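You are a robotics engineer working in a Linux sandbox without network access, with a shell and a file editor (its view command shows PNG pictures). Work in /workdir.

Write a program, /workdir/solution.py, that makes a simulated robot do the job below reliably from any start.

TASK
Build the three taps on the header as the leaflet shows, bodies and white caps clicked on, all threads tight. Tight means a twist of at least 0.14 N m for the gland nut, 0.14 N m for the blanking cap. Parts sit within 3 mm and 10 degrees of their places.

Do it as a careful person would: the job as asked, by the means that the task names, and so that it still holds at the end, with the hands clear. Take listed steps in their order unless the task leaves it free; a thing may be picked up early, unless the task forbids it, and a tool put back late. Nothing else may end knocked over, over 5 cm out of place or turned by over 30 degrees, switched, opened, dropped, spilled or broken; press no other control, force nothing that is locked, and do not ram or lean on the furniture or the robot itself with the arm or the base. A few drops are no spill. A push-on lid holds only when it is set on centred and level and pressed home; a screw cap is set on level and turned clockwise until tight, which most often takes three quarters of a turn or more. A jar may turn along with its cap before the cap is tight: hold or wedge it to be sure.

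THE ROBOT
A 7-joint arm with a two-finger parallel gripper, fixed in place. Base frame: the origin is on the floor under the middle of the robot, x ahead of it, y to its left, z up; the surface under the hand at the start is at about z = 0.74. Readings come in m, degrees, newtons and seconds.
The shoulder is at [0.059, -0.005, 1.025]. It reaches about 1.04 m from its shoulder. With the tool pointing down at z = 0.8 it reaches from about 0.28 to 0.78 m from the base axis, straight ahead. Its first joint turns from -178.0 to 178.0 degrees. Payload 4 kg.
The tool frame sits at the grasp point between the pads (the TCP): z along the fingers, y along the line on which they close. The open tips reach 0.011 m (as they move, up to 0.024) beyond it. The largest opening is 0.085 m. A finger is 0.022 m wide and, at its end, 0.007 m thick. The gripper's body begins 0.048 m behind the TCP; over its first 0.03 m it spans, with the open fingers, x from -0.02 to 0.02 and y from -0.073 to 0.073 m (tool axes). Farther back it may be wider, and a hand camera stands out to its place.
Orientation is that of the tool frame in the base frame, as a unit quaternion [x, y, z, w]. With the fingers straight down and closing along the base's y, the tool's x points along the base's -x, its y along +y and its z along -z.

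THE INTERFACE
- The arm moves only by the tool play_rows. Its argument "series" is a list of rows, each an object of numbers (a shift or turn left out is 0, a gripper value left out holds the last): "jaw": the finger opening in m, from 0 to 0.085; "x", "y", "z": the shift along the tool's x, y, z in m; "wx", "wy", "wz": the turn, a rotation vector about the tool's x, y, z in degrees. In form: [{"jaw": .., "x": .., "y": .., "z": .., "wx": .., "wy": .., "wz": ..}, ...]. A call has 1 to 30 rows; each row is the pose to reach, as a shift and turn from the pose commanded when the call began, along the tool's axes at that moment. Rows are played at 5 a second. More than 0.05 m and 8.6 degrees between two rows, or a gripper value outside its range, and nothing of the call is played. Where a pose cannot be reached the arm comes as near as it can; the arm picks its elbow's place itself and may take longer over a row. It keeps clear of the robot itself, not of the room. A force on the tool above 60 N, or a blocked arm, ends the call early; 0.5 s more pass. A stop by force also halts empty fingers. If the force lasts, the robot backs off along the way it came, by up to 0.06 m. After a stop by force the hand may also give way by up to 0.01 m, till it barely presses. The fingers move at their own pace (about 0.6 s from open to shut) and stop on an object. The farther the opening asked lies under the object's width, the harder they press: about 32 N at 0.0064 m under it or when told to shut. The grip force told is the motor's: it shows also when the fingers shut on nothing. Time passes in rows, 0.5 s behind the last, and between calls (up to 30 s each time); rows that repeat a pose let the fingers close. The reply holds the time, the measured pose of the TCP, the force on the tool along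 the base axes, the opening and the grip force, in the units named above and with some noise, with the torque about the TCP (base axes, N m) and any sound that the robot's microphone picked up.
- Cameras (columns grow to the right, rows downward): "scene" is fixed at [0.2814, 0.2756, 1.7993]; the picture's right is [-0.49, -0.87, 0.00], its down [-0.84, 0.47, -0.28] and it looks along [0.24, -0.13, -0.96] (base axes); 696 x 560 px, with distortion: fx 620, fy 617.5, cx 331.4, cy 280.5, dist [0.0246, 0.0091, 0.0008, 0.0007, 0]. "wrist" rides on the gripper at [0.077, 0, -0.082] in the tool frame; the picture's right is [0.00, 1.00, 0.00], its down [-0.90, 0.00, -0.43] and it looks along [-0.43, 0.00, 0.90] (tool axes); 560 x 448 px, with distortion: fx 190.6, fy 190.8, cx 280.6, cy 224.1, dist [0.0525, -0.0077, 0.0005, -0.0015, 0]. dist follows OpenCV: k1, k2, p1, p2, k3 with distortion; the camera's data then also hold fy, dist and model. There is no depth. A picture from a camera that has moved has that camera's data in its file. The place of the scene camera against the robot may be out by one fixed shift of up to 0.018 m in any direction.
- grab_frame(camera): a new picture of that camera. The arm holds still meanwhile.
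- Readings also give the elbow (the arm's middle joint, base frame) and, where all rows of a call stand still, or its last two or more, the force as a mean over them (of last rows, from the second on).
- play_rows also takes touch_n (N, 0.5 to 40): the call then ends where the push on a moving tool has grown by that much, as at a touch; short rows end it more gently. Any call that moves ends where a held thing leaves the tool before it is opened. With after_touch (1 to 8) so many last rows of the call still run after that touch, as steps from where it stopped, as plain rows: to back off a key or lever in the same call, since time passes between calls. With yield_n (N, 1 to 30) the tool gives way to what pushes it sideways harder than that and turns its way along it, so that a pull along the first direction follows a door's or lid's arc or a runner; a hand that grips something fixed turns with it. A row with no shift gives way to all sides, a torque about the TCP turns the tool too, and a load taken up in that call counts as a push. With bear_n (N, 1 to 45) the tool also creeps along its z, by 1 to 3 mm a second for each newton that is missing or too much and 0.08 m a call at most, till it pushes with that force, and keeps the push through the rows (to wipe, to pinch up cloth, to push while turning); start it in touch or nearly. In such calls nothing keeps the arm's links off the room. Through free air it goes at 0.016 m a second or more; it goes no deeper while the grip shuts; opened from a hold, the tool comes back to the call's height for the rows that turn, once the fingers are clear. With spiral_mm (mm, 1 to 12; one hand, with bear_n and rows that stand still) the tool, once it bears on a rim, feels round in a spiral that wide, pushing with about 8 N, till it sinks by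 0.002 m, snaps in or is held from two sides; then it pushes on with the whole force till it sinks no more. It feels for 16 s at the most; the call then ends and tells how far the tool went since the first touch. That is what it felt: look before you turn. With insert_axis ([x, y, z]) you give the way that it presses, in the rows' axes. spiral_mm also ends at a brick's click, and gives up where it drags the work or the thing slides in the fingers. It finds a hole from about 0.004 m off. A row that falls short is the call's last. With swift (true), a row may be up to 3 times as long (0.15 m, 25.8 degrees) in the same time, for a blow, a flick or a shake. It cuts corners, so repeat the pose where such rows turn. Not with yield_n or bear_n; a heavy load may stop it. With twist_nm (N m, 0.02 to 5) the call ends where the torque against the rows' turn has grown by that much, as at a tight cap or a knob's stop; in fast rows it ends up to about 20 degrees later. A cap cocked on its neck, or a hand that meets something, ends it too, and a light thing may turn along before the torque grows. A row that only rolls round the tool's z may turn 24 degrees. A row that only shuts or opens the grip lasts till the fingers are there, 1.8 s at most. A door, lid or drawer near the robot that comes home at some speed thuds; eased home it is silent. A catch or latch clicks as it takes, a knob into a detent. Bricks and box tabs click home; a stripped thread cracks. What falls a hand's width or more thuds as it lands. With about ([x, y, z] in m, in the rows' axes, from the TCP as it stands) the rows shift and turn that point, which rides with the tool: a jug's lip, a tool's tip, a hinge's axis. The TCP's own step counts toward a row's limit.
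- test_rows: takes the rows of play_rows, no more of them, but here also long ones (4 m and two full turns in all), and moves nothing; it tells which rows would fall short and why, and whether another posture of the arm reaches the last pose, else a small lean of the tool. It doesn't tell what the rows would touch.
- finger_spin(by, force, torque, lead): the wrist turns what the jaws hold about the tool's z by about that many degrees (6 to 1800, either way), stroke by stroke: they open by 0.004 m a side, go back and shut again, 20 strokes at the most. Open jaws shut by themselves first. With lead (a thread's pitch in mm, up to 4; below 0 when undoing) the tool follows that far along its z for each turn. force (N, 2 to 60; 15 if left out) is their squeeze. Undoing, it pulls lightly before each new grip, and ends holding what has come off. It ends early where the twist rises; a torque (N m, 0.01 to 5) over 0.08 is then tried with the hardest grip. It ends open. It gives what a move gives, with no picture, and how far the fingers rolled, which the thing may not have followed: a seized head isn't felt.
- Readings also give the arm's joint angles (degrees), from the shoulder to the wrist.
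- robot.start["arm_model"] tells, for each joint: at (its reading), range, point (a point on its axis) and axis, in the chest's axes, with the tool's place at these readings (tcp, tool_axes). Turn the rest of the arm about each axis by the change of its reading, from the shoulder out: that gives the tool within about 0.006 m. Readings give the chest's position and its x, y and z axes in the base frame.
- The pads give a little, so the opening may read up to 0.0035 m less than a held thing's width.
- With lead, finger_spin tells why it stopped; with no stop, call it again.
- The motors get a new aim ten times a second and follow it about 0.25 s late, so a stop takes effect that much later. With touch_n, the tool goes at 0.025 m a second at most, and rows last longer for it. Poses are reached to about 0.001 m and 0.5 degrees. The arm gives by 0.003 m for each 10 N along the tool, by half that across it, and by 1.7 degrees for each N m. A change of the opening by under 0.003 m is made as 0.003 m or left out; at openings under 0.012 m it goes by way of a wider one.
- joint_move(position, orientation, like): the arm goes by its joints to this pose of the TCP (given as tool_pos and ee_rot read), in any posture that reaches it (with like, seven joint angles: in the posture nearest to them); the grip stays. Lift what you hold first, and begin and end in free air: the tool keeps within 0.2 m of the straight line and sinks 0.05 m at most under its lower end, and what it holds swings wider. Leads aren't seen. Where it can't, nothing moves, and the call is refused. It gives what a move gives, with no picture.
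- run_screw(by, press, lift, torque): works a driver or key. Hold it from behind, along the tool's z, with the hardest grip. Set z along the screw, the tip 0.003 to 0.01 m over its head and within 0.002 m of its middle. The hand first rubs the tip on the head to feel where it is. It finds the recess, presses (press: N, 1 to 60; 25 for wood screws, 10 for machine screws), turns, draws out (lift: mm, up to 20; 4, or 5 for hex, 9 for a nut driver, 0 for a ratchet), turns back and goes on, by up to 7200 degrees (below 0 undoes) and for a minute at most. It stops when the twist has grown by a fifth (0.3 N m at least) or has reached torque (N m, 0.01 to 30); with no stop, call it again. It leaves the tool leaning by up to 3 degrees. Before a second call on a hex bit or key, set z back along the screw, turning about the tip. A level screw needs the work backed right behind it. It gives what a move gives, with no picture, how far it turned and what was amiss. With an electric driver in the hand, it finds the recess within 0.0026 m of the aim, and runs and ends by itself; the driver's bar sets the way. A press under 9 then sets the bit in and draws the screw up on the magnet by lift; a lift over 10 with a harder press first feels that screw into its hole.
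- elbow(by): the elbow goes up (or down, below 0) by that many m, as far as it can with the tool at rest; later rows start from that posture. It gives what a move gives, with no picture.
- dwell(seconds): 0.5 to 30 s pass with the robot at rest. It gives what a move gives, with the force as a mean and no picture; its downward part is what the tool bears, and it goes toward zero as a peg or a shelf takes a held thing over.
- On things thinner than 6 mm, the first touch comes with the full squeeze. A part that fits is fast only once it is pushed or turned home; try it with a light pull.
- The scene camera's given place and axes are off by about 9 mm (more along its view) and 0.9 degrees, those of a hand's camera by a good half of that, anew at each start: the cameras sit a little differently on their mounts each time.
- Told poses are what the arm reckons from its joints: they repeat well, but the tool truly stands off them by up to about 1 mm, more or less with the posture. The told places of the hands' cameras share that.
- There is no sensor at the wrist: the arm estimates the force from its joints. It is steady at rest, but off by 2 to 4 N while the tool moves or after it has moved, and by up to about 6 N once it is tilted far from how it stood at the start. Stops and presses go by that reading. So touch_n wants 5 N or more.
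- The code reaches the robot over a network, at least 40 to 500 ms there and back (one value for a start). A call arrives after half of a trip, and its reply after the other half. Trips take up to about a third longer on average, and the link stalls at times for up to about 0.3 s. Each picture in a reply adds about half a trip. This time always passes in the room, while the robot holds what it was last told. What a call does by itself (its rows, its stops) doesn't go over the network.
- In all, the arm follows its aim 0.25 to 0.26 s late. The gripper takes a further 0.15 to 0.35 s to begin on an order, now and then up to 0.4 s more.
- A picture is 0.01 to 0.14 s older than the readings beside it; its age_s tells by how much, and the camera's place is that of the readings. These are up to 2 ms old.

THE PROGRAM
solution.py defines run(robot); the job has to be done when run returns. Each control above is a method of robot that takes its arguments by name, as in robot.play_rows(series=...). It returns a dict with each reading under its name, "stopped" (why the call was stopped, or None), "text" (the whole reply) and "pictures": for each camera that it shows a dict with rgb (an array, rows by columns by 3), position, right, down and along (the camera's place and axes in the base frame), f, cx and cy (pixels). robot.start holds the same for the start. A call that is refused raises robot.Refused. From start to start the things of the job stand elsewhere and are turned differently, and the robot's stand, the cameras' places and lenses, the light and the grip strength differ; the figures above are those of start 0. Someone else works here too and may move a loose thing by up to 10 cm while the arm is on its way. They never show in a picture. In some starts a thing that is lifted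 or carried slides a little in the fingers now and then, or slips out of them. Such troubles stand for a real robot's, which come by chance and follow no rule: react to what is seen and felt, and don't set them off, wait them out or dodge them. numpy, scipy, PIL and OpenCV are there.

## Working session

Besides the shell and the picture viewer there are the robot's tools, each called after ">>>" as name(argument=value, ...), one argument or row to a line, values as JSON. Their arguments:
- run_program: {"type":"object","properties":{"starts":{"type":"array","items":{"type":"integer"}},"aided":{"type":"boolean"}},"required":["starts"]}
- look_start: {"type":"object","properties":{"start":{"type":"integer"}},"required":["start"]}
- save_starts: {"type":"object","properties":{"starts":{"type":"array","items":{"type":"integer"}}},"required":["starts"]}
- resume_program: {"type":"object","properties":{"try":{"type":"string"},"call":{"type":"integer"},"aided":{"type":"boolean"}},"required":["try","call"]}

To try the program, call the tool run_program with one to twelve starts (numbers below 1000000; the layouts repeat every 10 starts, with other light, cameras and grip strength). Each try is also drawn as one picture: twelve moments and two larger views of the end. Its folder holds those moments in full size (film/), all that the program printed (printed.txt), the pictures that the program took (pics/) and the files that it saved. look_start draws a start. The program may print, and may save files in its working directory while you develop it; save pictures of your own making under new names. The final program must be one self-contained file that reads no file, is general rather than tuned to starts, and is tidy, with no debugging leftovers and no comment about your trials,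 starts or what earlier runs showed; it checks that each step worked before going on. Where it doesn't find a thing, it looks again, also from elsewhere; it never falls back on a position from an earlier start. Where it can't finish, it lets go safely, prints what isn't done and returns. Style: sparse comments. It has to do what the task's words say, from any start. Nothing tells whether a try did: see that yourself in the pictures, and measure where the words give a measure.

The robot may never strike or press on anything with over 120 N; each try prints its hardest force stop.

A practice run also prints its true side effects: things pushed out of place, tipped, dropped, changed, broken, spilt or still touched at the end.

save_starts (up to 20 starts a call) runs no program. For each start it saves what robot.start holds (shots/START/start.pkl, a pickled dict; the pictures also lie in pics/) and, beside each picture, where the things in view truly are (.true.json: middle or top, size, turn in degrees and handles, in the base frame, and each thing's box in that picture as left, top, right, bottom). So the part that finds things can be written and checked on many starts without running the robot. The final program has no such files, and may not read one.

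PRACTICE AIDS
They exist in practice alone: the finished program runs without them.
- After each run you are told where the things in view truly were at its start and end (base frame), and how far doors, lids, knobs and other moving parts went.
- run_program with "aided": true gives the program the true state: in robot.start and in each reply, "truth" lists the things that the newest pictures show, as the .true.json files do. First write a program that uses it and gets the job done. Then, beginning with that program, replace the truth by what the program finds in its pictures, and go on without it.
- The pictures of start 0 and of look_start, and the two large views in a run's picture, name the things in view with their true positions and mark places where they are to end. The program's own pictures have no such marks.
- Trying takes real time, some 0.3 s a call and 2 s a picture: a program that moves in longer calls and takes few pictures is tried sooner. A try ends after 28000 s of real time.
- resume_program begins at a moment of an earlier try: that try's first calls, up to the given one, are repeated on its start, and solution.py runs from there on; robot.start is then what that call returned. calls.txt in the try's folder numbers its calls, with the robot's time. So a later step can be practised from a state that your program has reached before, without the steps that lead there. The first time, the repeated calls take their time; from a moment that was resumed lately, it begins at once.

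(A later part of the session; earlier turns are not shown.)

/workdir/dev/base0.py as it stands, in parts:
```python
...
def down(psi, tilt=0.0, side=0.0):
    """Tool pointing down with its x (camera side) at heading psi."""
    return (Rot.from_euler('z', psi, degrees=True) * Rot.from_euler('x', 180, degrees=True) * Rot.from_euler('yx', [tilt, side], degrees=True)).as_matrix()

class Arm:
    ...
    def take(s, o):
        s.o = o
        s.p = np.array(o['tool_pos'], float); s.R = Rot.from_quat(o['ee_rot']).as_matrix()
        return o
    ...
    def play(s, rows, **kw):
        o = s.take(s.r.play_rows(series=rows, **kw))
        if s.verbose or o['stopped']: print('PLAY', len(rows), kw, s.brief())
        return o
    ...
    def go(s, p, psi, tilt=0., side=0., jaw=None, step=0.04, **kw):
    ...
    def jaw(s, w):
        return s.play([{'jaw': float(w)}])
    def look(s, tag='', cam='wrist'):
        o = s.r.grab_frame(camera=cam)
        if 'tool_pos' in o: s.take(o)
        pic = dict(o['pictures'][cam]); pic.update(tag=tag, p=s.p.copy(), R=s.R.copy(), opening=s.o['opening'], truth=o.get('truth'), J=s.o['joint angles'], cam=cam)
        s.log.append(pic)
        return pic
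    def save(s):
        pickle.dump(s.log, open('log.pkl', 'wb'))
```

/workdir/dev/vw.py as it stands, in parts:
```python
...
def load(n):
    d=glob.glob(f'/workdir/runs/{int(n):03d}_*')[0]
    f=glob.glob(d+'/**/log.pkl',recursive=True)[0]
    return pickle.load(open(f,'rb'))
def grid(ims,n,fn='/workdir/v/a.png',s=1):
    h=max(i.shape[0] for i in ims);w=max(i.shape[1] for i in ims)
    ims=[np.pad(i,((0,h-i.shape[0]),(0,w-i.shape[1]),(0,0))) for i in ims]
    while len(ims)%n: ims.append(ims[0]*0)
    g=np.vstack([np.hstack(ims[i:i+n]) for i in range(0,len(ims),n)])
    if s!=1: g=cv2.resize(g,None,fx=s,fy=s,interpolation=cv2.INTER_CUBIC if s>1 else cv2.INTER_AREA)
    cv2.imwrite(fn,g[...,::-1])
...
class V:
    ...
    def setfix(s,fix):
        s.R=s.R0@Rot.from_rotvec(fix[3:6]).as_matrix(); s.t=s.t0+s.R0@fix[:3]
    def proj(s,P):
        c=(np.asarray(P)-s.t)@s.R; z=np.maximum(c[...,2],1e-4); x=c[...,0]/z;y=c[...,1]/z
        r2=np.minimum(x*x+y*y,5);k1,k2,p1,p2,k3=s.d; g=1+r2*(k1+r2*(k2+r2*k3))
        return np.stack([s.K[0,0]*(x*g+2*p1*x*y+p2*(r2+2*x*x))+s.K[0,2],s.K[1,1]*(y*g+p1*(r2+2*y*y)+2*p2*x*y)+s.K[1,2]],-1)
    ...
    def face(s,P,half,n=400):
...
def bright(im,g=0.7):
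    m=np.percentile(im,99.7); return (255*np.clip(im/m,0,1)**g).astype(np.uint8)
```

```bash
cd /workdir/dev; python3 -c "
from vw import *
from scipy.optimize import least_squares
np.set_printoptions(precision=2,suppress=True,linewidth=200)
L=load(5)+load(4)[:-1]
M=np.array([[0,-.90277,-.43012],[1,0,0],[0,-.43012,.90277]])
for i,p in enumerate(L):
    v=V(p)
    print(i,p['p'],np.round(p['J']),(v.t-p['p']-p['R']@[.077,0,-.082])*1000, Rot.from_matrix(v.R@(p['R']@M).T).as_rotvec(degrees=True))
" | awk 'NR<32 || NR>55'
```

```text
0 [0.62 0.2  0.85] [  28.   49.   17.   69.  -14.   64. -140.] [0.94 1.67 0.56] [-0.08 -0.16  0.08]
1 [0.57 0.2  0.85] [ 19.  42.  -5.  82.   4.  55. -70.] [0.62 1.67 0.27] [ 0.05 -0.09  0.08]
2 [0.57 0.14 0.85] [ -1.  44. -29.  85.  24.  57.  11.] [0.84 1.42 0.62] [-0.09 -0.09  0.05]
3 [0.62 0.14 0.85] [ -8.  56. -48.  72.  41.  70.  90.] [0.95 1.66 0.86] [-0.1  -0.15 -0.04]
4 [0.56 0.13 0.87] [ -2.  61. -39.  53.  23.  97.  62.] [0.87 1.61 0.52] [-0.1  -0.01  0.19]
5 [0.63 0.13 0.87] [ -1.  38. -27. 100.  51.  31.  31.] [0.58 1.55 0.77] [-0.03 -0.14  0.08]
6 [0.6  0.12 0.85] [ 20.  57. -20.  66.  45.  86.  41.] [ 0.42  1.47 -0.05] [-0.07 -0.05  0.17]
7 [0.56 0.2  0.84] [ 14.  67. -19.  39.  11. 102. -16.] [0.79 0.97 0.59] [-0.06  0.05  0.1 ]
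8 [0.56 0.06 0.84] [  1.  61. -17.  53.  14.  96.  -5.] [0.5  1.25 0.41] [ 0.09 -0.1   0.08]
9 [0.45 0.45 0.78] [ 42.  56. -16.  71.  16.  55. -60.] [1.   0.84 0.2 ] [ 0.01 -0.06  0.15]
10 [0.52 0.45 0.77] [ 38.  62. -16.  55.  15.  64. -52.] [0.57 1.65 1.01] [-0.09 -0.27  0.01]
11 [0.49 0.45 0.77] [ 36.  87. -48.   7.  28. 110. -44.] [0.54 1.58 0.92] [-0.16 -0.16  0.07]
12 [0.49 0.39 0.78] [ 17.  64. -54.  76.  53.  66. -16.] [0.76 1.72 0.61] [-0.07 -0.07  0.04]
13 [0.52 0.45 0.77] [ 26.  71. -52.  54.  51.  74.  -9.] [0.44 1.94 0.94] [ 0.1  -0.28  0.14]
14 [0.51 0.43 0.77] [ 46.  87. -45.   2.  50. 113.  14.] [0.88 1.44 0.79] [-0.09 -0.13  0.08]
15 [0.55 0.46 0.8 ] [ 31.  67. -37.  48.  35.  74. -59.] [0.57 1.56 0.31] [-0.07 -0.12  0.08]
16 [0.63 0.46 0.8 ] [ 37.  81. -35.   8.  34.  92. -41.] [0.93 1.5  1.09] [-0.06 -0.14  0.06]
17 [0.63 0.46 0.83] [ 39.  81. -33.   1.  33.  98. -40.] [0.84 1.82 0.64] [-0.08 -0.12  0.07]
18 [0.63 0.46 0.85] [ 39.  80. -32.   1.  33.  98. -41.] [0.79 1.59 0.54] [-0.06 -0.06  0.05]
19 [0.63 0.46 0.86] [ 38.  78. -32.   3.  32.  98. -42.] [0.88 2.01 0.69] [ 0.   -0.05  0.22]
20 [0.62 0.46 0.86] [ 39.  78. -32.   2.  32.  99. -41.] [1.05 1.18 1.35] [-0.09 -0.24 -0.01]
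21 [0.62 0.46 0.86] [ 39.  78. -32.   2.  32.  99. -40.] [ 0.57  1.89 -0.05] [-0.15 -0.09  0.12]
22 [0.63 0.46 0.86] [ 38.  78. -32.   3.  31.  98. -33.] [0.84 1.52 0.74] [-0.09 -0.06  0.1 ]
23 [0.63 0.46 0.86] [ 39.  78. -32.   1.  31.  99. -31.] [0.65 1.53 0.68] [-0.12 -0.13  0.09]
24 [0.63 0.46 0.86] [ 38.  77. -32.   4.  31.  98. -31.] [0.75 1.56 0.78] [-0.03 -0.07  0.01]
25 [ 0.7  -0.02  0.78] [-19.  68. -47.  57.  45.  72.  69.] [0.1  1.34 0.54] [-0.08 -0.08  0.08]
26 [0.7  0.06 0.79] [-11.  68. -47.  56.  46.  72.  62.] [0.09 2.31 0.36] [ 0.07 -0.14  0.17]
27 [0.7  0.03 0.78] [  5.  70. -31.  49.  57.  84.  53.] [0.21 0.86 0.3 ] [-0.1  -0.15  0.14]
28 [0.7  0.13 0.79] [   7.   62.  -12.   53.   12.   66. -108.] [-0.02  1.57  0.08] [ 0.03 -0.05  0.02]
29 [0.7  0.05 0.79] [  -1.   60.  -14.   57.   13.   64. -102.] [0.74 1.03 0.12] [-0.04 -0.15  0.07]
30 [0.7  0.08 0.78] [-18.  67. -30.  57.  -3.  62. -84.] [0.68 1.84 0.97] [-0.02 -0.09  0.08]
55 [0.58 0.17 0.9 ] [  0.  45. -35.  76.  26.  68. 113.] [0.85 1.19 0.99] [-0.04 -0.17  0.02]
56 [0.59 0.18 0.9 ] [  8.  42. -20.  74.  15.  66.  61.] [0.8  1.72 0.39] [-0.04 -0.17  0.17]
57 [0.6  0.17 0.9 ] [ 18.  42.   2.  73.  -2.  65. -16.] [0.66 1.53 0.15] [-0.1  -0.06  0.15]
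58 [0.59 0.16 0.9 ] [ 30.  41.  25.  77. -17.  66. -94.] [1.12 1.58 0.19] [-0.07 -0.07  0.19]
59 [0.58 0.16 0.9 ] [  38.   43.   37.   79.  -26.   67. -138.] [1.17 1.92 0.44] [ 0.02 -0.11  0.18]
60 [0.59 0.25 0.86] [  37.   48.   23.   72.  -19.   64. -102.] [0.37 1.87 0.88] [-0.03 -0.16 -0.07]
61 [0.51 0.17 0.86] [ 20.  35.   0.  94.   0.  50. -21.] [ 0.73  1.66 -0.01] [-0.02  0.01  0.03]
62 [0.56 0.17 0.84] [ 34.  32.  14. 113.  10.  13. -33.] [0.55 1.89 1.02] [-0.12 -0.34  0.12]
63 [0.6  0.17 0.89] [ 12.  72.  -9.  19.   0. 118. -17.] [0.51 1.54 0.82] [ 0.03 -0.14  0.1 ]
64 [0.57 0.16 0.89] [ -6.  30. -17. 116. -59.  11. -91.] [0.83 1.68 0.99] [ 0.07 -0.16  0.11]
65 [0.85 0.24 0.91] [  21.   57.   22.   51.  -41.   45. -142.] [ 1.06  1.38 -0.35] [ 0.05 -0.24  0.06]
66 [0.9  0.23 0.99] [  12.   71.   32.    2.  -42.   73. -162.] [1.18 1.61 0.95] [-0.   -0.05  0.14]
67 [0.85 0.14 0.91] [  14.   55.   23.   57.  -47.   45. -129.] [1.2  2.27 0.95] [-0.11 -0.13  0.14]
68 [0.91 0.15 1.  ] [   5.   70.   41.    2.  -55.   76. -154.] [1.05 1.61 0.28] [-0.04 -0.1   0.05]
69 [0.85 0.06 0.91] [  10.   56.   32.   58.  -61.   52. -116.] [1.2  2.05 0.95] [-0.16 -0.04  0.14]
70 [0.91 0.06 1.  ] [  -2.   70.   39.    2.  -57.   78. -148.] [1.44 2.27 0.64] [ 0.04 -0.09  0.11]
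```

```bash
cd /workdir; cat > dev/e3.py <<'EOF'
def run(robot):
    a = Arm(robot)
    np.set_printoptions(precision=2,suppress=True,linewidth=200)
    M=np.array([[0,-.90277,-.43012],[1,0,0],[0,-.43012,.90277]])
    def rep(tag, P, psi):
        p=a.look(); R=np.array([p['right'],p['down'],p['along']]).T
        print(tag, a.o['clock'], (a.p-P)*1000, Rot.from_matrix(a.R@down(psi).T).as_rotvec(degrees=True), 'cam', (p['position']-P-down(psi)@[.077,0,-.082])*1000, Rot.from_matrix(R@(down(psi)@M).T).as_rotvec(degrees=True), a.o['contact_force'], a.o['moment'])
    cp, cR = a.p.copy(), a.R.copy()
    for P, psi, step in (([0.55, 0.1, 0.9], -90, .04), ([0.55, 0.2, 0.86], -90, .04), ([0.55, 0.2, 0.85], -90, .002), ([0.551, 0.2, 0.85], -90, .002), ([0.6, 0.1, 0.85], 30, .04), ([0.55, 0.1, 0.9], -90, .04)):
        a.p, a.R = cp, cR
        a.go(P, psi, step=step); cp, cR = np.array(P), down(psi)
        rep('move ', P, psi)
        for i in range(3):
            a.take(robot.dwell(seconds=0.5)); rep('dwell', P, psi)
        a.play([{}, {}, {}]); rep('still', P, psi)
    a.take(robot.dwell(seconds=5)); rep('dwell', P, psi)
    a.verbose=True
    for w in (0.05,0.049,0.045,0.02,0.0,0.03): a.jaw(w); a.look('jaw')
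    print(robot.test_rows(series=[{'y':-0.5}]))
    print(robot.test_rows(series=[{'wz':170}]))
    a.save()
EOF
cat dev/base0.py dev/e3.py > solution.py
```

```text
(no output)
```

>>> run_program(
  starts=[1],
  aided=true,
)

```text
start 1: the program ran to its end; ended at 69 s after 76 calls; force stops 0; side effects: none; picture: runs/006_start1/film.png
truly, at the start (base frame, m): tap header middle [0.575, 0.17, 0.775], turned -90.0 degrees; outlet seal middle [0.525, 0.532, 0.748], turned -90.0 degrees; tap spindle middle [0.52, -0.03, 0.772], turned -90.0 degrees; red wing handle middle [0.701, 0.056, 0.747], turned 64.0 degrees; outlet seal middle [0.525, 0.452, 0.748], turned -90.0 degrees; tap spindle middle [0.52, -0.11, 0.772], turned -90.0 degrees; blue wing handle middle [0.757, -0.122, 0.751], turned 173.0 degrees; outlet seal middle [0.525, 0.372, 0.748], turned -90.0 degrees; tap spindle middle [0.52, -0.19, 0.772], turned -90.0 degrees; orange wing handle middle [0.639, -0.106, 0.751], turned 142.0 degrees; tap body middle [0.557, 0.603, 0.769], turned -129.0 degrees; gland nut middle [0.617, -0.2, 0.752], turned 177.0 degrees; handle cap middle [0.769, 0.015, 0.747], turned 23.0 degrees; tap body middle [0.722, 0.564, 0.769], turned -7.0 degrees; gland nut middle [0.694, -0.181, 0.752], turned -142.0 degrees; handle cap middle [0.77, -0.074, 0.751], turned 62.0 degrees
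truly, at the end (base frame, m): tap header middle [0.575, 0.17, 0.775], turned -90.0 degrees; outlet seal middle [0.525, 0.532, 0.748], turned -90.0 degrees; tap spindle middle [0.52, -0.03, 0.772], turned -90.0 degrees; red wing handle middle [0.701, 0.056, 0.747], turned 64.0 degrees; outlet seal middle [0.525, 0.452, 0.748], turned -90.0 degrees; tap spindle middle [0.52, -0.11, 0.772], turned -90.0 degrees; outlet seal middle [0.525, 0.372, 0.748], turned -90.0 degrees; tap body middle [0.557, 0.603, 0.769], turned -129.0 degrees; gland nut middle [0.617, -0.2, 0.752], turned 177.0 degrees; handle cap middle [0.769, 0.015, 0.747], turned 23.0 degrees; tap body middle [0.722, 0.564, 0.769], turned -7.0 degrees; handle cap middle [0.77, -0.074, 0.751], turned 62.0 degrees; tap body middle [0.629, 0.372, 0.769], turned -90.0 degrees; gland nut middle [0.793, -0.167, 0.752], turned 84.0 degrees; handle cap middle [0.679, 0.124, 0.747], turned 43.0 degrees; blanking cap middle [0.622, 0.46, 0.755], turned -162.0 degrees
he last pose)', 'would fall short': 'row 1 (row 1: joint 6, 7 at its end (1 is at the shoulder); short by 0.001 m and 39.0 degrees; another posture of the arm reaches the last pose)', 'truth': [{'name': 'tap header', 'centre': [0.575, 0.17, 0.775], 'size': [0.29, 0.12, 0.07], 'yaw': -90.0, 'tilt': 0, 'foot_top_z': [0.74, 0.81]}, {'name': 'outlet seal', 'centre': [0.525, 0.532, 0.748], 'size': [0.034, 0.036, 0.008], 'yaw': -90.0, 'tilt': 0, 'foot_top_z': [0.744, 0.752]}, {'name': 'tap spindle', 'centre': [0.52, -0.03, 0.772], 'size': [0.014, 0.014, 0.057], 'yaw': -90.0, 'tilt': 0, 'foot_top_z': [0.744, 0.801]}, {'name': 'red wing handle', 'centre': [0.701, 0.056, 0.747], 'size': [0.05, 0.017, 0.014], 'yaw': 64.0, 'tilt': 0, 'foot_top_z': [0.74, 0.754]},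 {'name': 'outlet seal', 'centre': [0.525, 0.452, 0.748], 'size': [0.034, 0.036, 0.008], 'yaw': -90.0, 'tilt': 0, 'foot_top_z': [0.744, 0.752]}, {'name': 'tap spindle', 'centre': [0.52, -0.11, 0.772], 'size': [0.014, 0.014, 0.057], 'yaw': -90.0, 'tilt': 0, 'foot_top_z': [0.744, 0.801]}, {'name': 'blue wing handle', 'centre': [0.757, -0.122, 0.751], 'size': [0.05, 0.017, 0.014], 'yaw': 173.0, 'tilt': 0, 'foot_top_z': [0.744, 0.758]}, {'name': 'outlet seal', 'centre': [0.525, 0.372, 0.748], 'size': [0.034, 0.036, 0.008], 'yaw': -90.0, 'tilt': 0, 'foot_top_z': [0.744, 0.752]}, {'name': 'tap spindle', 'centre': [0.52, -0.19, 0.772], 'size': [0.014, 0.014, 0.057], 'yaw': -90.0, 'tilt': 0, 'foot_top_z': [0.744, 0.801]}, {'name': 'orange wing handle', 'centre': [0.639, -0.106, 0.751], 'size': [0.05, 0.017, 0.014], 'yaw': 142.0, 'tilt': 0, 'foot_top_z': [0.744, 0.758]}, {'name': 'tap body', 'centre': [0.557, 0.603, 0.769], 'size': [0.035, 0.077, 0.05], 'yaw': -129.0, 'tilt': 0, 'foot_top_z': [0.744, 0.794]}, {'name': 'gland nut', 'centre': [0.617, -0.2, 0.752], 'size': [0.035, 0.037, 0.016], 'yaw': 177.0, 'tilt': 0, 'foot_top_z': [0.744, 0.76]}, {'name': 'handle cap', 'centre': [0.769, 0.015, 0.747], 'size': [0.017, 0.017, 0.014], 'yaw': 23.0, 'tilt': 0, 'foot_top_z': [0.74, 0.754]}, {'name': 'tap body', 'centre': [0.722, 0.564, 0.769], 'size': [0.035, 0.077, 0.05], 'yaw': -7.0, 'tilt': 0, 'foot_top_z': [0.744, 0.794]}, {'name': 'gland nut', 'centre': [0.694, -0.181, 0.752], 'size': [0.035, 0.037, 0.016], 'yaw': -142.0, 'tilt': 0, 'foot_top_z': [0.744, 0.76]}, {'name': 'handle cap', 'centre': [0.77, -0.074, 0.751], 'size': [0.017, 0.017, 0.014], 'yaw': 62.0, 'tilt': 0, 'foot_top_z': [0.744, 0.758]}], 'pictures': {}}
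```

```bash
cd /workdir; cut -c1-700 runs/006*/printed.txt
```

```text
move  3.1 [-0.1 -0.2 -0.5] [-0.16 -0.   -0.  ] cam [0.3 1.9 0.6] [-0.23 -0.15 -0.04] [-1.2, -0.4, 0.6] [0.11, -0.18, 0.14]
dwell 4.6 [-0.2 -0.2  0.1] [-0.08 -0.08 -0.16] cam [0.1 1.8 0.8] [-0.19 -0.19 -0.13] [-1.4, -0.4, 1.0] [0.09, -0.17, 0.14]
dwell 6.1 [-0.2 -0.2  0. ] [-0.08 -0.08 -0.16] cam [0.1 1.8 0.8] [-0.2  -0.18 -0.13] [-1.3, -0.3, 1.0] [0.08, -0.16, 0.14]
dwell 7.7 [-0.3 -0.2  0. ] [-0.08 -0.08 -0.16] cam [0.1 1.8 0.8] [-0.2  -0.18 -0.13] [-1.4, -0.3, 0.9] [0.08, -0.18, 0.14]
still 9.3 [-0.2 -0.2  0. ] [-0.08 -0.08 -0.16] cam [0.1 1.8 0.8] [-0.2  -0.18 -0.13] [-1.5, -0.3, 1.0] [0.07, -0.18, 0.14]
move  10.9 [ 0.3 -0.6 -0.2] [-0.32 -0.16 -0.32] cam [0.1 1.9 0.6] [-0.24 -0.18 -0.1 ] [-0.2, 1.2, 1.2] [-0.06, 0.25, -0.2]
dwell 12.5 [-0.2 -0.2 -0.4] [-0.08 -0.08 -0.16] cam [-0.   1.8  0.4] [-0.19 -0.19 -0.12] [-0.3, 1.6, 1.0] [-0.17, 0.17, -0.2]
dwell 14.1 [-0.2 -0.2 -0.4] [-0.08 -0.08 -0.16] cam [-0.   1.8  0.3] [-0.18 -0.19 -0.11] [-0.4, 1.6, 1.0] [-0.17, 0.16, -0.2]
dwell 15.6 [-0.2 -0.2 -0.4] [-0.08 -0.08 -0.16] cam [-0.   1.8  0.3] [-0.19 -0.19 -0.12] [-0.4, 1.5, 1.1] [-0.16, 0.16, -0.2]
still 17.2 [-0.2 -0.2 -0.4] [-0.08 -0.08 -0.16] cam [-0.   1.8  0.3] [-0.18 -0.18 -0.11] [-0.4, 1.6, 1.2] [-0.17, 0.17, -0.2]
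move  19.4 [-0.7 -0.2 -0.4] [-0.08 -0.08 -0.16] cam [-0.   1.7  0.6] [-0.17 -0.18 -0.13] [1.6, -0.1, 1.4] [0.0, 0.4, -0.15]
dwell 21.0 [-0.5 -0.1 -0.1] [-0.08 -0.08 -0.16] cam [0.1 1.7 0.8] [-0.17 -0.21 -0.13] [1.6, -0.2, 1.2] [0.0, 0.4, -0.15]
dwell 22.5 [-0.5 -0.1 -0.2] [-0.08 -0.08 -0.16] cam [-0.   1.7  0.8] [-0.17 -0.2  -0.13] [1.5, -0.1, 1.2] [0.0, 0.39, -0.15]
dwell 24.0 [-0.5 -0.1 -0.1] [-0.08 -0.08 -0.16] cam [0.1 1.7 0.8] [-0.17 -0.2  -0.13] [1.6, -0.1, 1.4] [-0.01, 0.4, -0.15]
still 25.6 [-0.5 -0.1 -0.2] [-0.08 -0.08 -0.16] cam [-0.   1.8  0.8] [-0.17 -0.2  -0.13] [1.6, -0.1, 1.2] [0.0, 0.41, -0.15]
move  27.0 [-0.2 -0.2 -0.2] [-0.08 -0.08 -0.16] cam [-0.   1.6  0.7] [-0.17 -0.19 -0.14] [0.9, 0.1, 0.4] [-0.05, 0.4, -0.11]
dwell 28.5 [-0.3 -0.1 -0.2] [-0.08 -0.08 -0.16] cam [-0.   1.7  0.8] [-0.17 -0.2  -0.14] [0.8, 0.1, 0.3] [-0.05, 0.39, -0.11]
dwell 30.1 [-0.3 -0.1 -0.3] [-0.08 -0.08 -0.16] cam [-0.   1.7  0.8] [-0.17 -0.2  -0.13] [0.8, 0.2, 0.5] [-0.06, 0.4, -0.11]
dwell 31.6 [-0.3 -0.1 -0.2] [-0.08 -0.08 -0.16] cam [-0.   1.7  0.8] [-0.17 -0.2  -0.13] [0.8, 0.0, 0.5] [-0.03, 0.4, -0.11]
still 33.3 [-0.3 -0.1 -0.3] [-0.08 -0.08 -0.16] cam [-0.   1.7  0.8] [-0.17 -0.2  -0.14] [1.0, 0.3, 0.4] [-0.07, 0.42, -0.11]
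move  37.3 [0.2 0.2 0.1] [-0.11 -0.03  0.27] cam [1.02 1.2  0.7 ] [-0.12 -0.17  0.07] [-0.4, 1.9, 2.2] [-0.13, 0.1, 0.06]
dwell 38.9 [ 0.1 -0.1 -0.2] [-0.11 -0.03 -0.09] cam [0.92 1.4  0.7 ] [-0.13 -0.17 -0.  ] [-0.2, 1.9, 2.9] [-0.13, 0.11, 0.03]
dwell 40.4 [ 0.1 -0.1 -0.3] [-0.11 -0.03 -0.09] cam [0.92 1.4  0.6 ] [-0.13 -0.16 -0.  ] [-0.3, 1.7, 2.8] [-0.1, 0.1, 0.03]
dwell 41.9 [ 0.1 -0.1 -0.2] [-0.11 -0.03 -0.09] cam [0.82 1.4  0.6 ] [-0.13 -0.16  0.  ] [-0.4, 2.0, 2.7] [-0.14, 0.08, 0.03]
still 43.5 [ 0.1 -0.1 -0.2] [-0.11 -0.03 -0.09] cam [0.92 1.4  0.6 ] [-0.13 -0.16  0.  ] [-0.2, 1.8, 2.9] [-0.11, 0.1, 0.03]
move  47.5 [-0.7  0.  -0.2] [-0.08 -0.24 -0.  ] cam [0.1 1.9 0.7] [-0.13 -0.3   0.18] [-1.4, 0.2, -0.5] [0.12, -0.04, -0.05]
dwell 49.0 [-0.6 -0.1 -0.5] [-0.08 -0.08  0.16] cam [0.3 1.9 0.3] [-0.14 -0.26  0.25] [-1.4, 0.2, -0.6] [0.12, -0.05, -0.05]
dwell 50.5 [-0.5 -0.1 -0.4] [-0.08 -0.24  0.16] cam [0.3 1.9 0.4] [-0.14 -0.26  0.25] [-1.4, 0.3, -0.4] [0.09, -0.05, -0.05]
dwell 52.0 [-0.5  0.  -0.5] [-0.08 -0.08  0.16] cam [0.3 1.9 0.4] [-0.15 -0.26  0.25] [-1.5, 0.2, -0.6] [0.11, -0.05, -0.05]
still 53.6 [-0.5  0.  -0.5] [-0.08 -0.24  0.16] cam [0.3 1.9 0.4] [-0.15 -0.26  0.25] [-1.5, 0.2, -0.5] [0.12, -0.06, -0.05]
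dwell 59.8 [-0.5  0.  -0.5] [-0.08 -0.24  0.16] cam [0.3 1.9 0.4] [-0.15 -0.26  0.25] [-1.6, 0.1, -0.5] [0.13, -0.07, -0.05]
PLAY 1 {} t=61.4 p=[0.5495, 0.1, 0.8995] q=[0.708, -0.706, 0.001, 0.0] F=[-1.4, 0.2, -0.6] M=[0.11, -0.05, -0.05] op=0.0501 gf=0.0 J=[16.7, 33.5, 8.3, 88.7, -5.2, 58.1, -96.9] stop=None ['mean force: [-1.46, 0.16, -0.55]']
PLAY 1 {} t=62.6 p=[0.5495, 0.1, 0.8996] q=[0.708, -0.706, 0.002, -0.001] F=[-1.4, 0.3, -0.4] M=[0.1, -0.05, -0.04] op=0.0501 gf=0.0 J=[16.7, 33.5, 8.3, 88.7, -5.2, 58.1, -96.9] stop=None ['mean force: [-1.47, 0.15, -0.54]']
PLAY 1 {} t=64.0 p=[0.5495, 0.1, 0.8996] q=[0.708, -0.706, 0.002, -0.001] F=[-1.5, 0.2, -0.6] M=[0.11, -0.07, -0.05] op=0.0452 gf=0.1 J=[16.7, 33.5, 8.3, 88.7, -5.2, 58.1, -96.9] stop=None ['mean force: [-1.44, 0.17, -0.55]']
PLAY 1 {} t=65.4 p=[0.5495, 0.1, 0.8996] q=[0.708, -0.706, 0.002, -0.001] F=[-1.3, 0.1, -0.5] M=[0.13, -0.03, -0.05] op=0.02 gf=0.0 J=[16.7, 33.5, 8.3, 88.7, -5.2, 58.1, -96.9] stop=None ['mean force: [-1.42, 0.18, -0.55]']
PLAY 1 {} t=67.0 p=[0.5495, 0.0999, 0.8995] q=[0.708, -0.706, 0.001, 0.0] F=[-1.4, 0.2, -0.6] M=[0.11, -0.04, -0.05] op=0.0 gf=30.3 J=[16.7, 33.5, 8.3, 88.7, -5.2, 58.1, -96.9] stop=None ['mean force: [-1.44, 0.19, -0.53]']
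PLAY 1 {} t=68.6 p=[0.5495, 0.1, 0.8995] q=[0.708, -0.706, 0.002, -0.001] F=[-1.4, 0.1, -0.7] M=[0.13, -0.04, -0.05] op=0.03 gf=0.1 J=[16.7, 33.5, 8.3, 88.7, -5.2, 58.1, -96.9] stop=None ['mean force: [-1.41, 0.18, -0.56]']
{'stopped': None, 'text': 'would fall short: row 1 (row 1: joint 4 at its end (1 is at the shoulder); short by 0.284 m and 0.0 degrees; no clear posture reaches the last pose from here)', 'would fall short': 'row 1 (row 1: joint 4 at its end (1 is at the shoulder); short by 0.284 m and 0.0 degrees; no clear posture reaches the last pose from here)', 'truth': [{'name': 'tap header', 'centre': [0.575, 0.17, 0.775], 'size': [0.29, 0.12, 0.07], 'yaw': -90.0, 'tilt': 0, 'foot_top_z': [0.74, 0.81]}, {'name': 'outlet seal', 'centre': [0.525, 0.532, 0.748], 'size': [0.034, 0.036, 0.008], 'yaw': -90.0, 'tilt': 0, 'foot_top_z': [0.744, 0.752]}, {'name': 'tap spindle', 'centre': [0.52, -0.03, 0.772], '
{'stopped': None, 'text': 'would fall short: row 1 (row 1: joint 6, 7 at its end (1 is at the shoulder); short by 0.001 m and 39.0 degrees; another posture of the arm reaches the last pose)', 'would fall short': 'row 1 (row 1: joint 6, 7 at its end (1 is at the shoulder); short by 0.001 m and 39.0 degrees; another posture of the arm reaches the last pose)', 'truth': [{'name': 'tap header', 'centre': [0.575, 0.17, 0.775], 'size': [0.29, 0.12, 0.07], 'yaw': -90.0, 'tilt': 0, 'foot_top_z': [0.74, 0.81]}, {'name': 'outlet seal', 'centre': [0.525, 0.532, 0.748], 'size': [0.034, 0.036, 0.008], 'yaw': -90.0, 'tilt': 0, 'foot_top_z': [0.744, 0.752]}, {'name': 'tap spindle', 'centre': [0.52, -0.03, 0
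```

```bash
cd /workdir/dev; cat >> vw.py <<'EOF'
def VB(pic,fix=np.zeros(6)):
    v=V(pic); v.t0=v.t0-[.0007,.00161,.0006]; v.R0=Rot.from_rotvec([.054,.114,-.091],degrees=True).as_matrix()@v.R0; v.setfix(fix); return v
def ortho(v,c,z,hx,hy,res):
    X=c[0]-np.arange(-hx,hx,res);Y=c[1]-np.arange(-hy,hy,res)
    Q=np.stack(np.broadcast_arrays(X[:,None],Y[None,:],z),-1)
    uv=v.proj(Q).astype(np.float32)
    return cv2.remap(v.rgb,uv[...,0],uv[...,1],cv2.INTER_CUBIC)
EOF
python3 -c "
from vw import *
L=load(4)
v=VB(L[7])
ims=[ortho(v,[.575,.17],z,.07,.16,.0002) for z in (.81,.748)]
v=VB(load(5)[7])
ims.append(v.face([.595,.19,.78],.1,1600)[0][350:1250])
grid([bright(i) for i in ims],1,s=.8)
"
```

```text
(no output)
```

View /workdir/v/a.png

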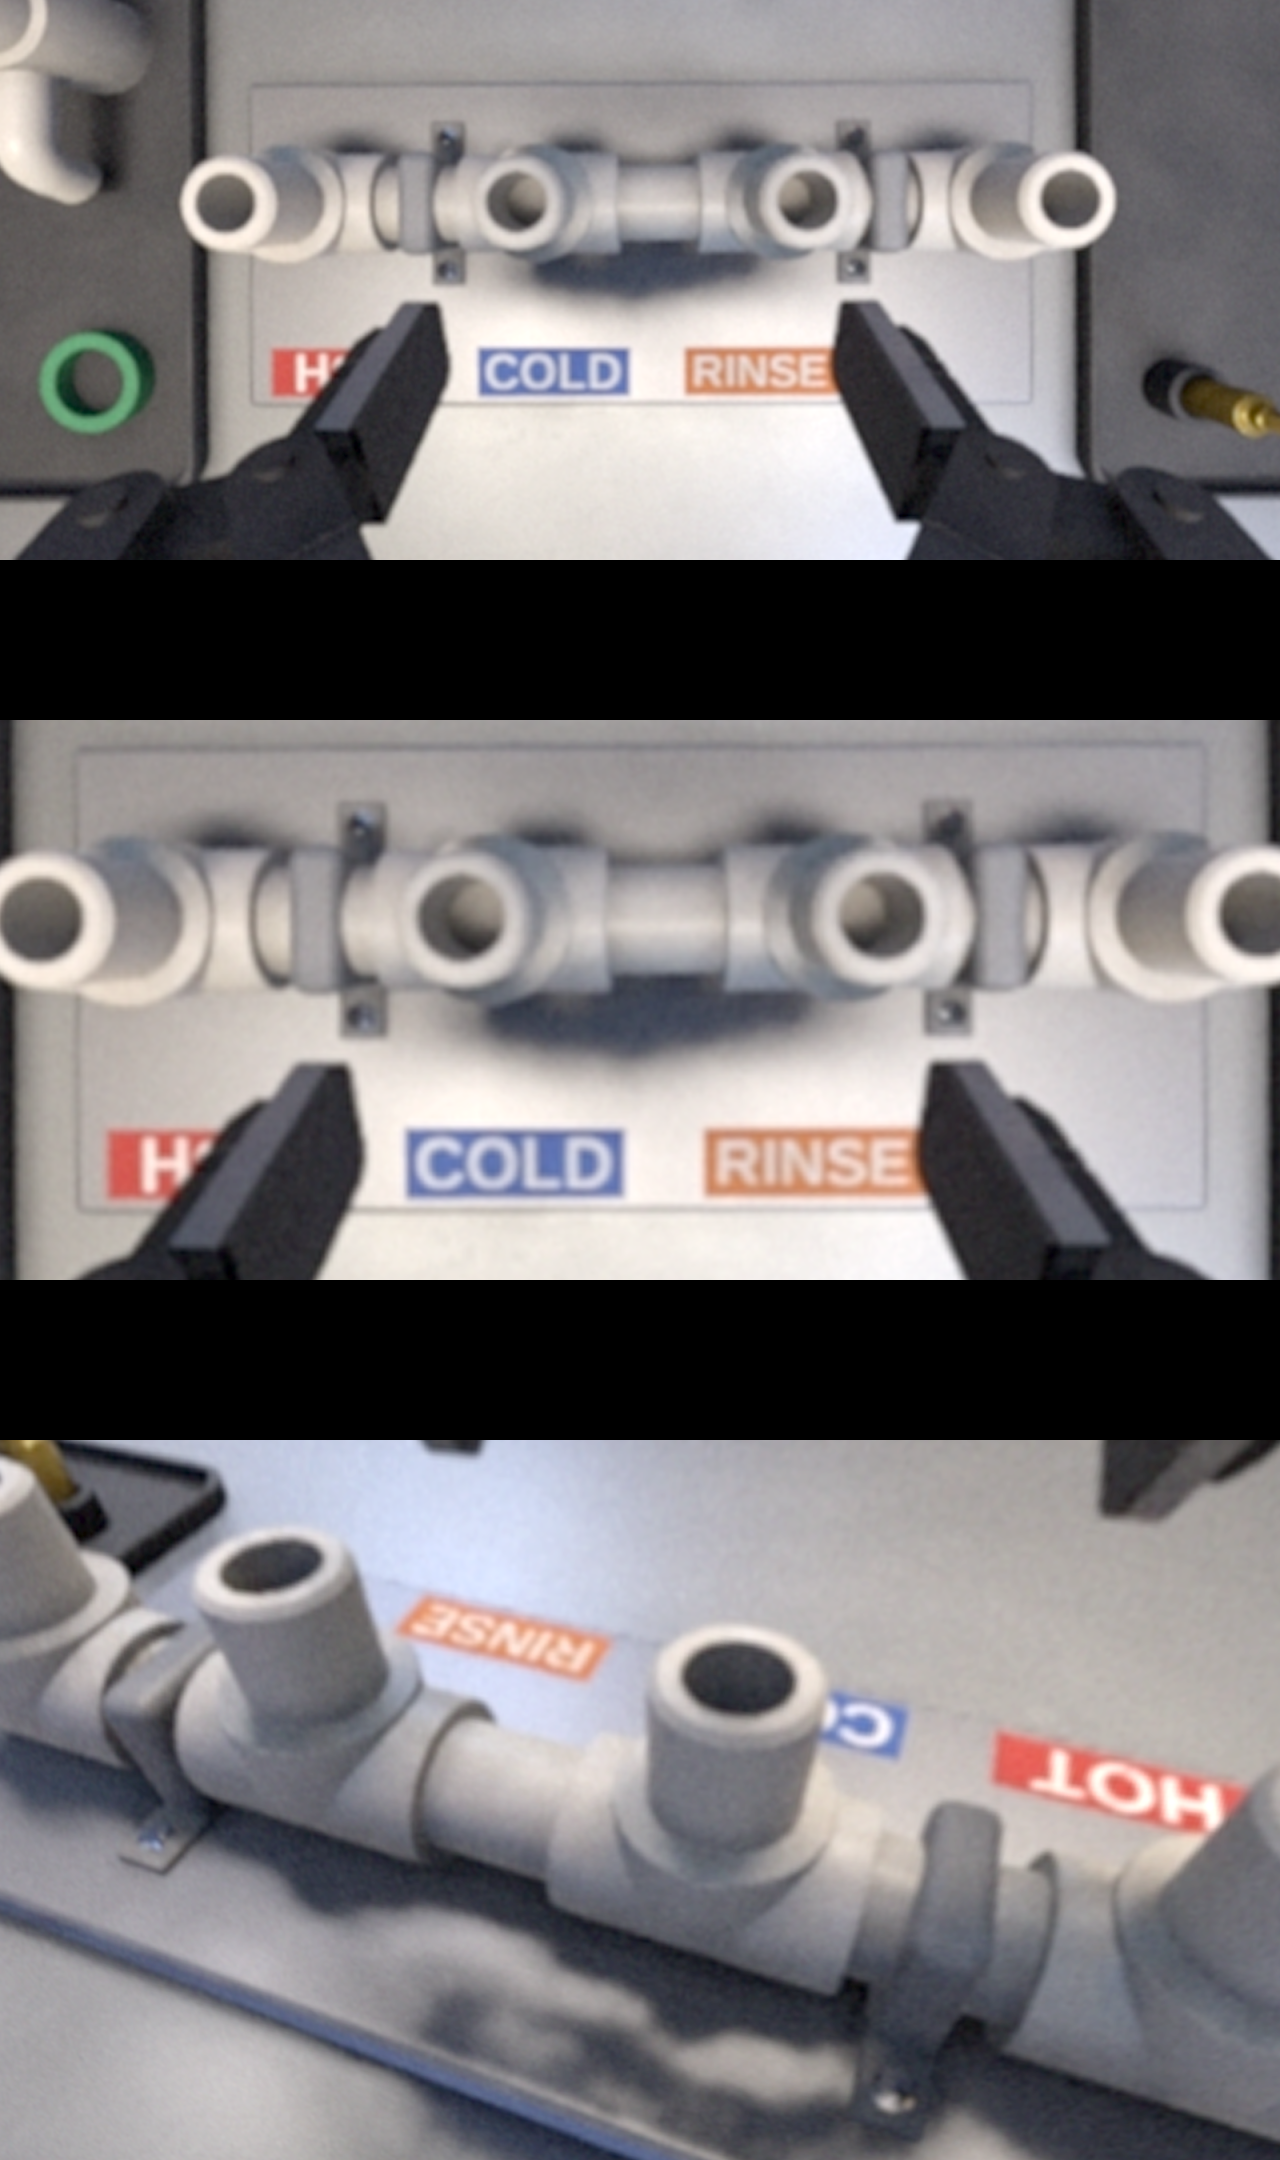

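```bash
cd /workdir/dev; cat > geo.py <<'EOF'
from vw import *
from scipy.optimize import least_squares
np.set_printoptions(precision=2,suppress=True,linewidth=200)
def circ(r,z,c=(0,0),n=48):
    a=np.arange(n)*2*np.pi/n
    return np.c_[c[0]+r*np.cos(a),c[1]+r*np.sin(a),np.full(n,z)], np.c_[-np.sin(a),np.cos(a),0*a]
def seg(a,b,n=10):
    a=np.array(a,float);b=np.array(b,float);t=np.linspace(.12,.88,n)[:,None]
    return a+(b-a)*t, np.tile((b-a)/np.linalg.norm(b-a),(n,1))
def rect(cx,cy,w,h,z):
    c=[(cx-w/2,cy-h/2,z),(cx+w/2,cy-h/2,z),(cx+w/2,cy+h/2,z),(cx-w/2,cy+h/2,z)]
    return [seg(c[i],c[(i+1)%4],14 if i%2==0 else 6) for i in range(4)]
def cat(l): return np.vstack([a for a,b in l]),np.vstack([b for a,b in l])
MASK=np.ones((448,560),np.uint8)
cv2.fillPoly(MASK,[np.array([(0,380),(90,305),(140,295),(188,246),(220,246),(220,290),(200,360),(230,343),(335,343),(360,360),(341,290),(341,246),(373,246),(420,295),(470,305),(560,380),(560,448),(0,448)])],0)
MASK[:4]=0;MASK[:,:4]=0;MASK[:,-4:]=0
def search(v,P,T,k,pol=None):
    if not hasattr(v,'f'): v.f=cv2.GaussianBlur(v.rgb.astype(np.float32),(0,0),.6)
    uv=v.proj(P); t=v.proj(P+T*1e-4)-uv; t/=np.linalg.norm(t,axis=1)[:,None]+1e-12; n=np.c_[-t[:,1],t[:,0]]
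    s=np.arange(-k-1,k+1.01,.25)
    q=(uv[:,None]+n[:,None]*s[None,:,None]).astype(np.float32)
    pr=sum(cv2.remap(v.f,q[...,0]+np.float32(o*t[:,:1]),q[...,1]+np.float32(o*t[:,1:]),cv2.INTER_CUBIC) for o in (-1,0,1))/3
    d=pr[:,4:]-pr[:,:-4]; s=s[2:-2]; g=np.linalg.norm(d,axis=2)
    if pol is not None: g=g*((d.sum(2)*pol[:,None])>=0)
    pk=(g[:,1:-1]>=g[:,:-2])&(g[:,1:-1]>g[:,2:])
    sc=g[:,1:-1]*pk*np.exp(-.5*(s[1:-1]/k)**2); j=sc.argmax(1)+1; i=np.arange(len(j))
    a,b,c=g[i,j-1],g[i,j],g[i,j+1]; off=s[j]+.25*.5*(a-c)/np.minimum(a-2*b+c,-1e-6)
    ui=np.clip(np.round(uv).astype(int),0,[559,447])
    w=np.minimum(sc.max(1)/15,1)*(sc.max(1)>4)*MASK[ui[:,1],ui[:,0]]
    off[w==0]=0
    return uv+n*off[:,None],n,w
def fit(vs,model,x0,ks=(8,5,3,2,1.5,1.5),prior=None,fixfn=None,show=True):
    names=list(x0); x=np.array([x0[k] for k in names],float); xi=x.copy()
    for k in ks:
        def setup(x):
            g=dict(zip(names,x))
            if fixfn:
                for v in vs: v.setfix(fixfn(g))
            return g
        g=setup(x); ms=[]
        for v in vs:
            m=model(g,v); u,n,w=search(v,m[0],m[1],k,m[3] if len(m)>3 else None)
            if len(m)>2: w=w*m[2]
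            ms.append((u,n,w))
        def per(x):
            g=setup(x)
            return [((v.proj(model(g,v)[0])-u)*n).sum(1)*w for v,(u,n,w) in zip(vs,ms)]
        def res(x): return np.concatenate(per(x)+[(x-xi)*np.array([(prior or {}).get(n,.01)*(30 if k>2.5 and n in (prior or {}) else 1) for n in names])])
        x=least_squares(res,x,loss='cauchy',f_scale=k/5,max_nfev=12,diff_step=None).x
    if show: print('med',np.array([np.median(abs(r[m[2]>0])) for r,m in zip(per(x),ms)]))
    g=setup(x)
    if show: print({k:round(float(a),2) for k,a in g.items()})
    return g
def fixof(g): return np.r_[np.array([g['cx'],g['cy'],g['cz']])/1000,np.radians([g['rx'],g['ry'],g['rz']])]
def place(P,T,g):
    R=Rot.from_euler('z',g.get('yaw',0),degrees=True).as_matrix()
    return (P@R.T+[g['x'],g['y'],g['z']])/1000,T@R.T
def header(g,v):
    l=[circ(g['ri'],0,((i-1.5)*g['pitch'],0)) for i in range(4)]
    for i in range(3): l+=rect((i-1.5)*g['pitch']+g['lx'],-g['ly'],g['lw'],g['lh'],-g['lz'])
    P,T=place(*cat(l),g)
    return P,T,np.ones(len(P)),np.r_[np.ones(192),np.zeros(len(P)-192)]
if __name__=='__main__':
    vs=[VB(p) for p in load(4)[:10]+load(5)[:9]]
    g=fit(vs,header,dict(cx=0,cy=0,cz=0,rx=0,ry=0,rz=0,x=590,y=170,z=810,yaw=-90,ri=7,pitch=70,lx=0,ly=63,lw=56,lh=17,lz=64),fixfn=fixof,ks=(8,8,5,5,3,2,1.5,1.5,1),prior=dict(ri=.3,pitch=.3,lx=.3,ly=.1,lw=.3,lh=.3,lz=.02))
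    pickle.dump(g,open('g1.pkl','wb'))
    ims=[]
    for v in vs[::3]:
        im,to=v.face([.57,.17,.78],.15,640); im=bright(im)
        for u in to(header(g,v)[0]): cv2.circle(im,tuple(np.int32(u*16)),8,(0,255,0),-1,cv2.LINE_AA,4)
        ims.append(im)
    grid(ims[:6],3,s=.8)
    for v in vs:
        h=fit([v],lambda a,v:header({**g,**a},v),{k:g[k] for k in ('x','y','z','yaw')},ks=(1.5,1),show=False); print(np.array([h[k]-g[k] for k in h]),np.round(v.pic['J']))
EOF
time python3 geo.py
```

```text
med [0.13 0.14 0.25 0.28 0.18 0.13 0.22 0.13 0.32 0.32 0.12 0.14 0.15 0.14 0.14 0.16 0.23 0.19 0.22]
{'cx': 0.35, 'cy': 3.7, 'cz': -6.23, 'rx': -0.39, 'ry': -0.06, 'rz': 0.22, 'x': 590.24, 'y': 163.98, 'z': 810.41, 'yaw': -90.01, 'ri': 7.76, 'pitch': 75.95, 'lx': -0.01, 'ly': 61.95, 'lw': 55.46, 'lh': 17.64, 'lz': 59.48}
[-0.02 -0.06  0.07  0.03] [  0.  45. -35.  76.  26.  68. 113.]
[-0.06  0.03 -0.2  -0.  ] [  8.  42. -20.  74.  15.  66.  61.]
[-0.19  0.03 -0.27 -0.07] [ 18.  42.   2.  73.  -2.  65. -16.]
[ 0.18  0.11 -0.32 -0.07] [ 30.  41.  25.  77. -17.  66. -94.]
[-0.16 -0.02 -0.07 -0.02] [  38.   43.   37.   79.  -26.   67. -138.]
[-0.03  0.07  0.11  0.02] [  37.   48.   23.   72.  -19.   64. -102.]
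[ 0.19  0.19 -0.01  0.08] [ 20.  35.   0.  94.   0.  50. -21.]
[ 0.08  0.1  -0.02  0.04] [ 34.  32.  14. 113.  10.  13. -33.]
[-0.29  0.2  -0.23  0.04] [ 12.  72.  -9.  19.   0. 118. -17.]
[-0.11  0.27  0.06 -0.01] [ -6.  30. -17. 116. -59.  11. -91.]
[0.   0.16 0.03 0.05] [  28.   49.   17.   69.  -14.   64. -140.]
[0.14 0.01 0.2  0.06] [ 19.  42.  -5.  82.   4.  55. -70.]
[-0.03 -0.06 -0.12  0.01] [ -1.  44. -29.  85.  24.  57.  11.]
[-0.07 -0.12  0.02 -0.04] [ -8.  56. -48.  72.  41.  70.  90.]
[0.18 0.02 0.24 0.05] [ -2.  61. -39.  53.  23.  97.  62.]
[-0.11 -0.16 -0.14 -0.09] [ -1.  38. -27. 100.  51.  31.  31.]
[-0.12 -0.12 -0.05  0.04] [ 20.  57. -20.  66.  45.  86.  41.]
[ 0.11 -0.11  0.03  0.01] [ 14.  67. -19.  39.  11. 102. -16.]
[ 0.17 -0.18  0.12  0.04] [  1.  61. -17.  53.  14.  96.  -5.]
real	0m10.364s
user	0m15.466s
sys	0m0.283s
```

View /workdir/v/a.png

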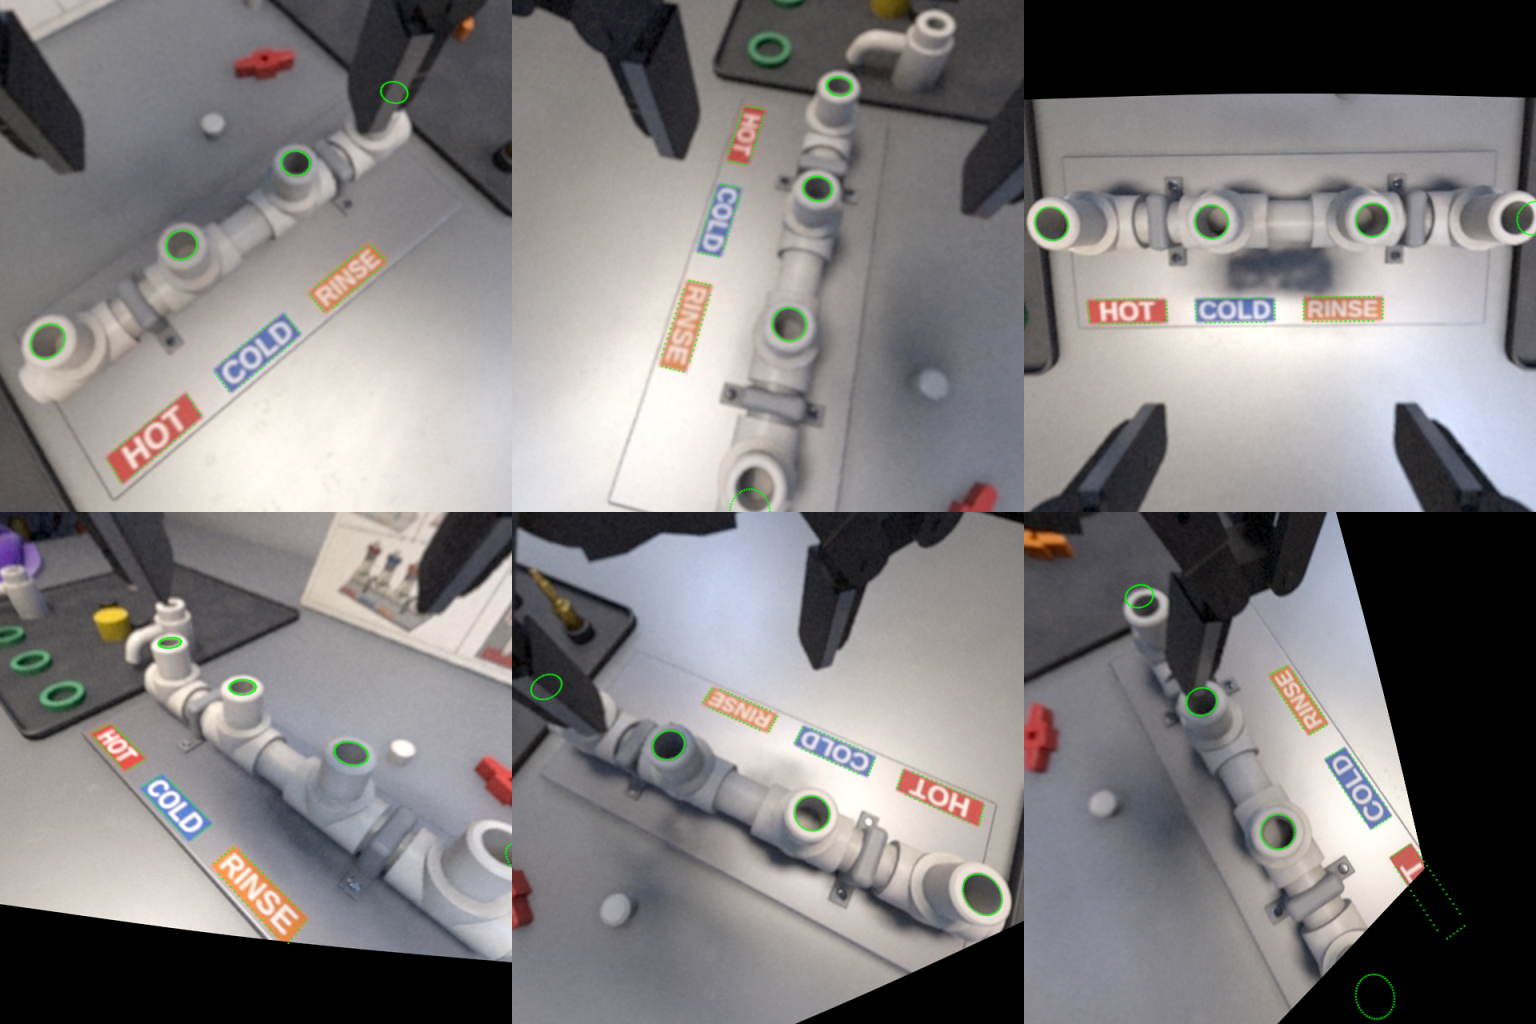

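```bash
cd /workdir/dev; python3 - <<'EOF'
import re
s=open('geo.py').read()
s=s.replace("l=[circ(g['ri'],0,((i-1.5)*g['pitch'],0)) for i in range(4)]","l=[circ(g['ri'],0,((i-1)*g['pitch'] if i<3 else g['x4'],0)) for i in range(4)]").replace("rect((i-1.5)","rect((i-1)")
s=s.replace("cx=0,cy=0,cz=0,rx=0,ry=0,rz=0,x=590,y=170,z=810,yaw=-90,ri=7,pitch=70,lx=0,ly=63,lw=56,lh=17,lz=64","cx=0.35,cy=3.7,cz=-6.2,rx=-.4,ry=0,rz=0.2,x=590,y=202,z=810,yaw=-90,ri=7.8,pitch=76,x4=144,lx=0,ly=62,lw=55.5,lh=17.6,lz=59.5").replace("ks=(8,8,5,5,3,2,1.5,1.5,1)","ks=(3,2,1.5,1.5,1)")
open('geo.py','w').write(s)
EOF
python3 geo.py | head -2
cat > geo2.py <<'EOF'
from geo import *
G=pickle.load(open('g1.pkl','rb')); FIX=fixof(G); L=load(5)
def views(tag): return [VB(p,FIX) for p in L if p['tag']==tag]
def section(v,c,half=30,z0=-5,z1=65,s=8):
    "picture resampled on the vertical plane through the axis"
    c=np.array(c,float); d=c-v.t*1000; r=np.cross(d,[0,0,1]); r/=np.linalg.norm(r)
    X=np.arange(-half,half,1/s); Z=np.arange(z1,z0,-1/s)
    Q=(c+X[None,:,None]*r+Z[:,None,None]*np.array([0,0,1]))/1000
    uv=v.proj(Q).astype(np.float32); im=bright(cv2.remap(v.rgb,uv[...,0],uv[...,1],cv2.INTER_CUBIC))
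    for z in range(0,z1,5):
        y=int((z1-z)*s); cv2.putText(im,str(z),(0,y+4),0,.4,(255,255,0))
        for x in range(-half,half,5): cv2.circle(im,(int((x+half)*s),y),1,(255,0,255) if x else (0,255,0),-1)
    return im
if __name__=='__main__':
    sp=views('spindle')
    ims=[section(sp[i],[520.2,-110,744.4],20,s=10) for i in (2,5,8,11)]
    ims+=[section(sp[5],[520.2,-190,744.4],20,s=10),section(sp[11],[520.2,-30,744.4],20,s=10),section(sp[2],[520.2,-190,744.4],20,s=10),section(views('header')[7],[G['x'],G['y'],760.4],20,s=10)]
    grid(ims,4)
EOF
python3 geo2.py
```

```text
med [0.13 0.19 0.24 0.26 0.17 0.12 0.21 0.12 0.3  0.32 0.14 0.17 0.16 0.17 0.14 0.19 0.31 0.2  0.16]
{'cx': 0.36, 'cy': 3.78, 'cz': -6.21, 'rx': -0.36, 'ry': -0.07, 'rz': 0.22, 'x': 590.25, 'y': 201.95, 'z': 810.46, 'yaw': -89.99, 'ri': 7.75, 'pitch': 75.93, 'x4': 143.92, 'lx': -0.04, 'ly': 61.97, 'lw': 55.45, 'lh': 17.64, 'lz': 59.53}
```

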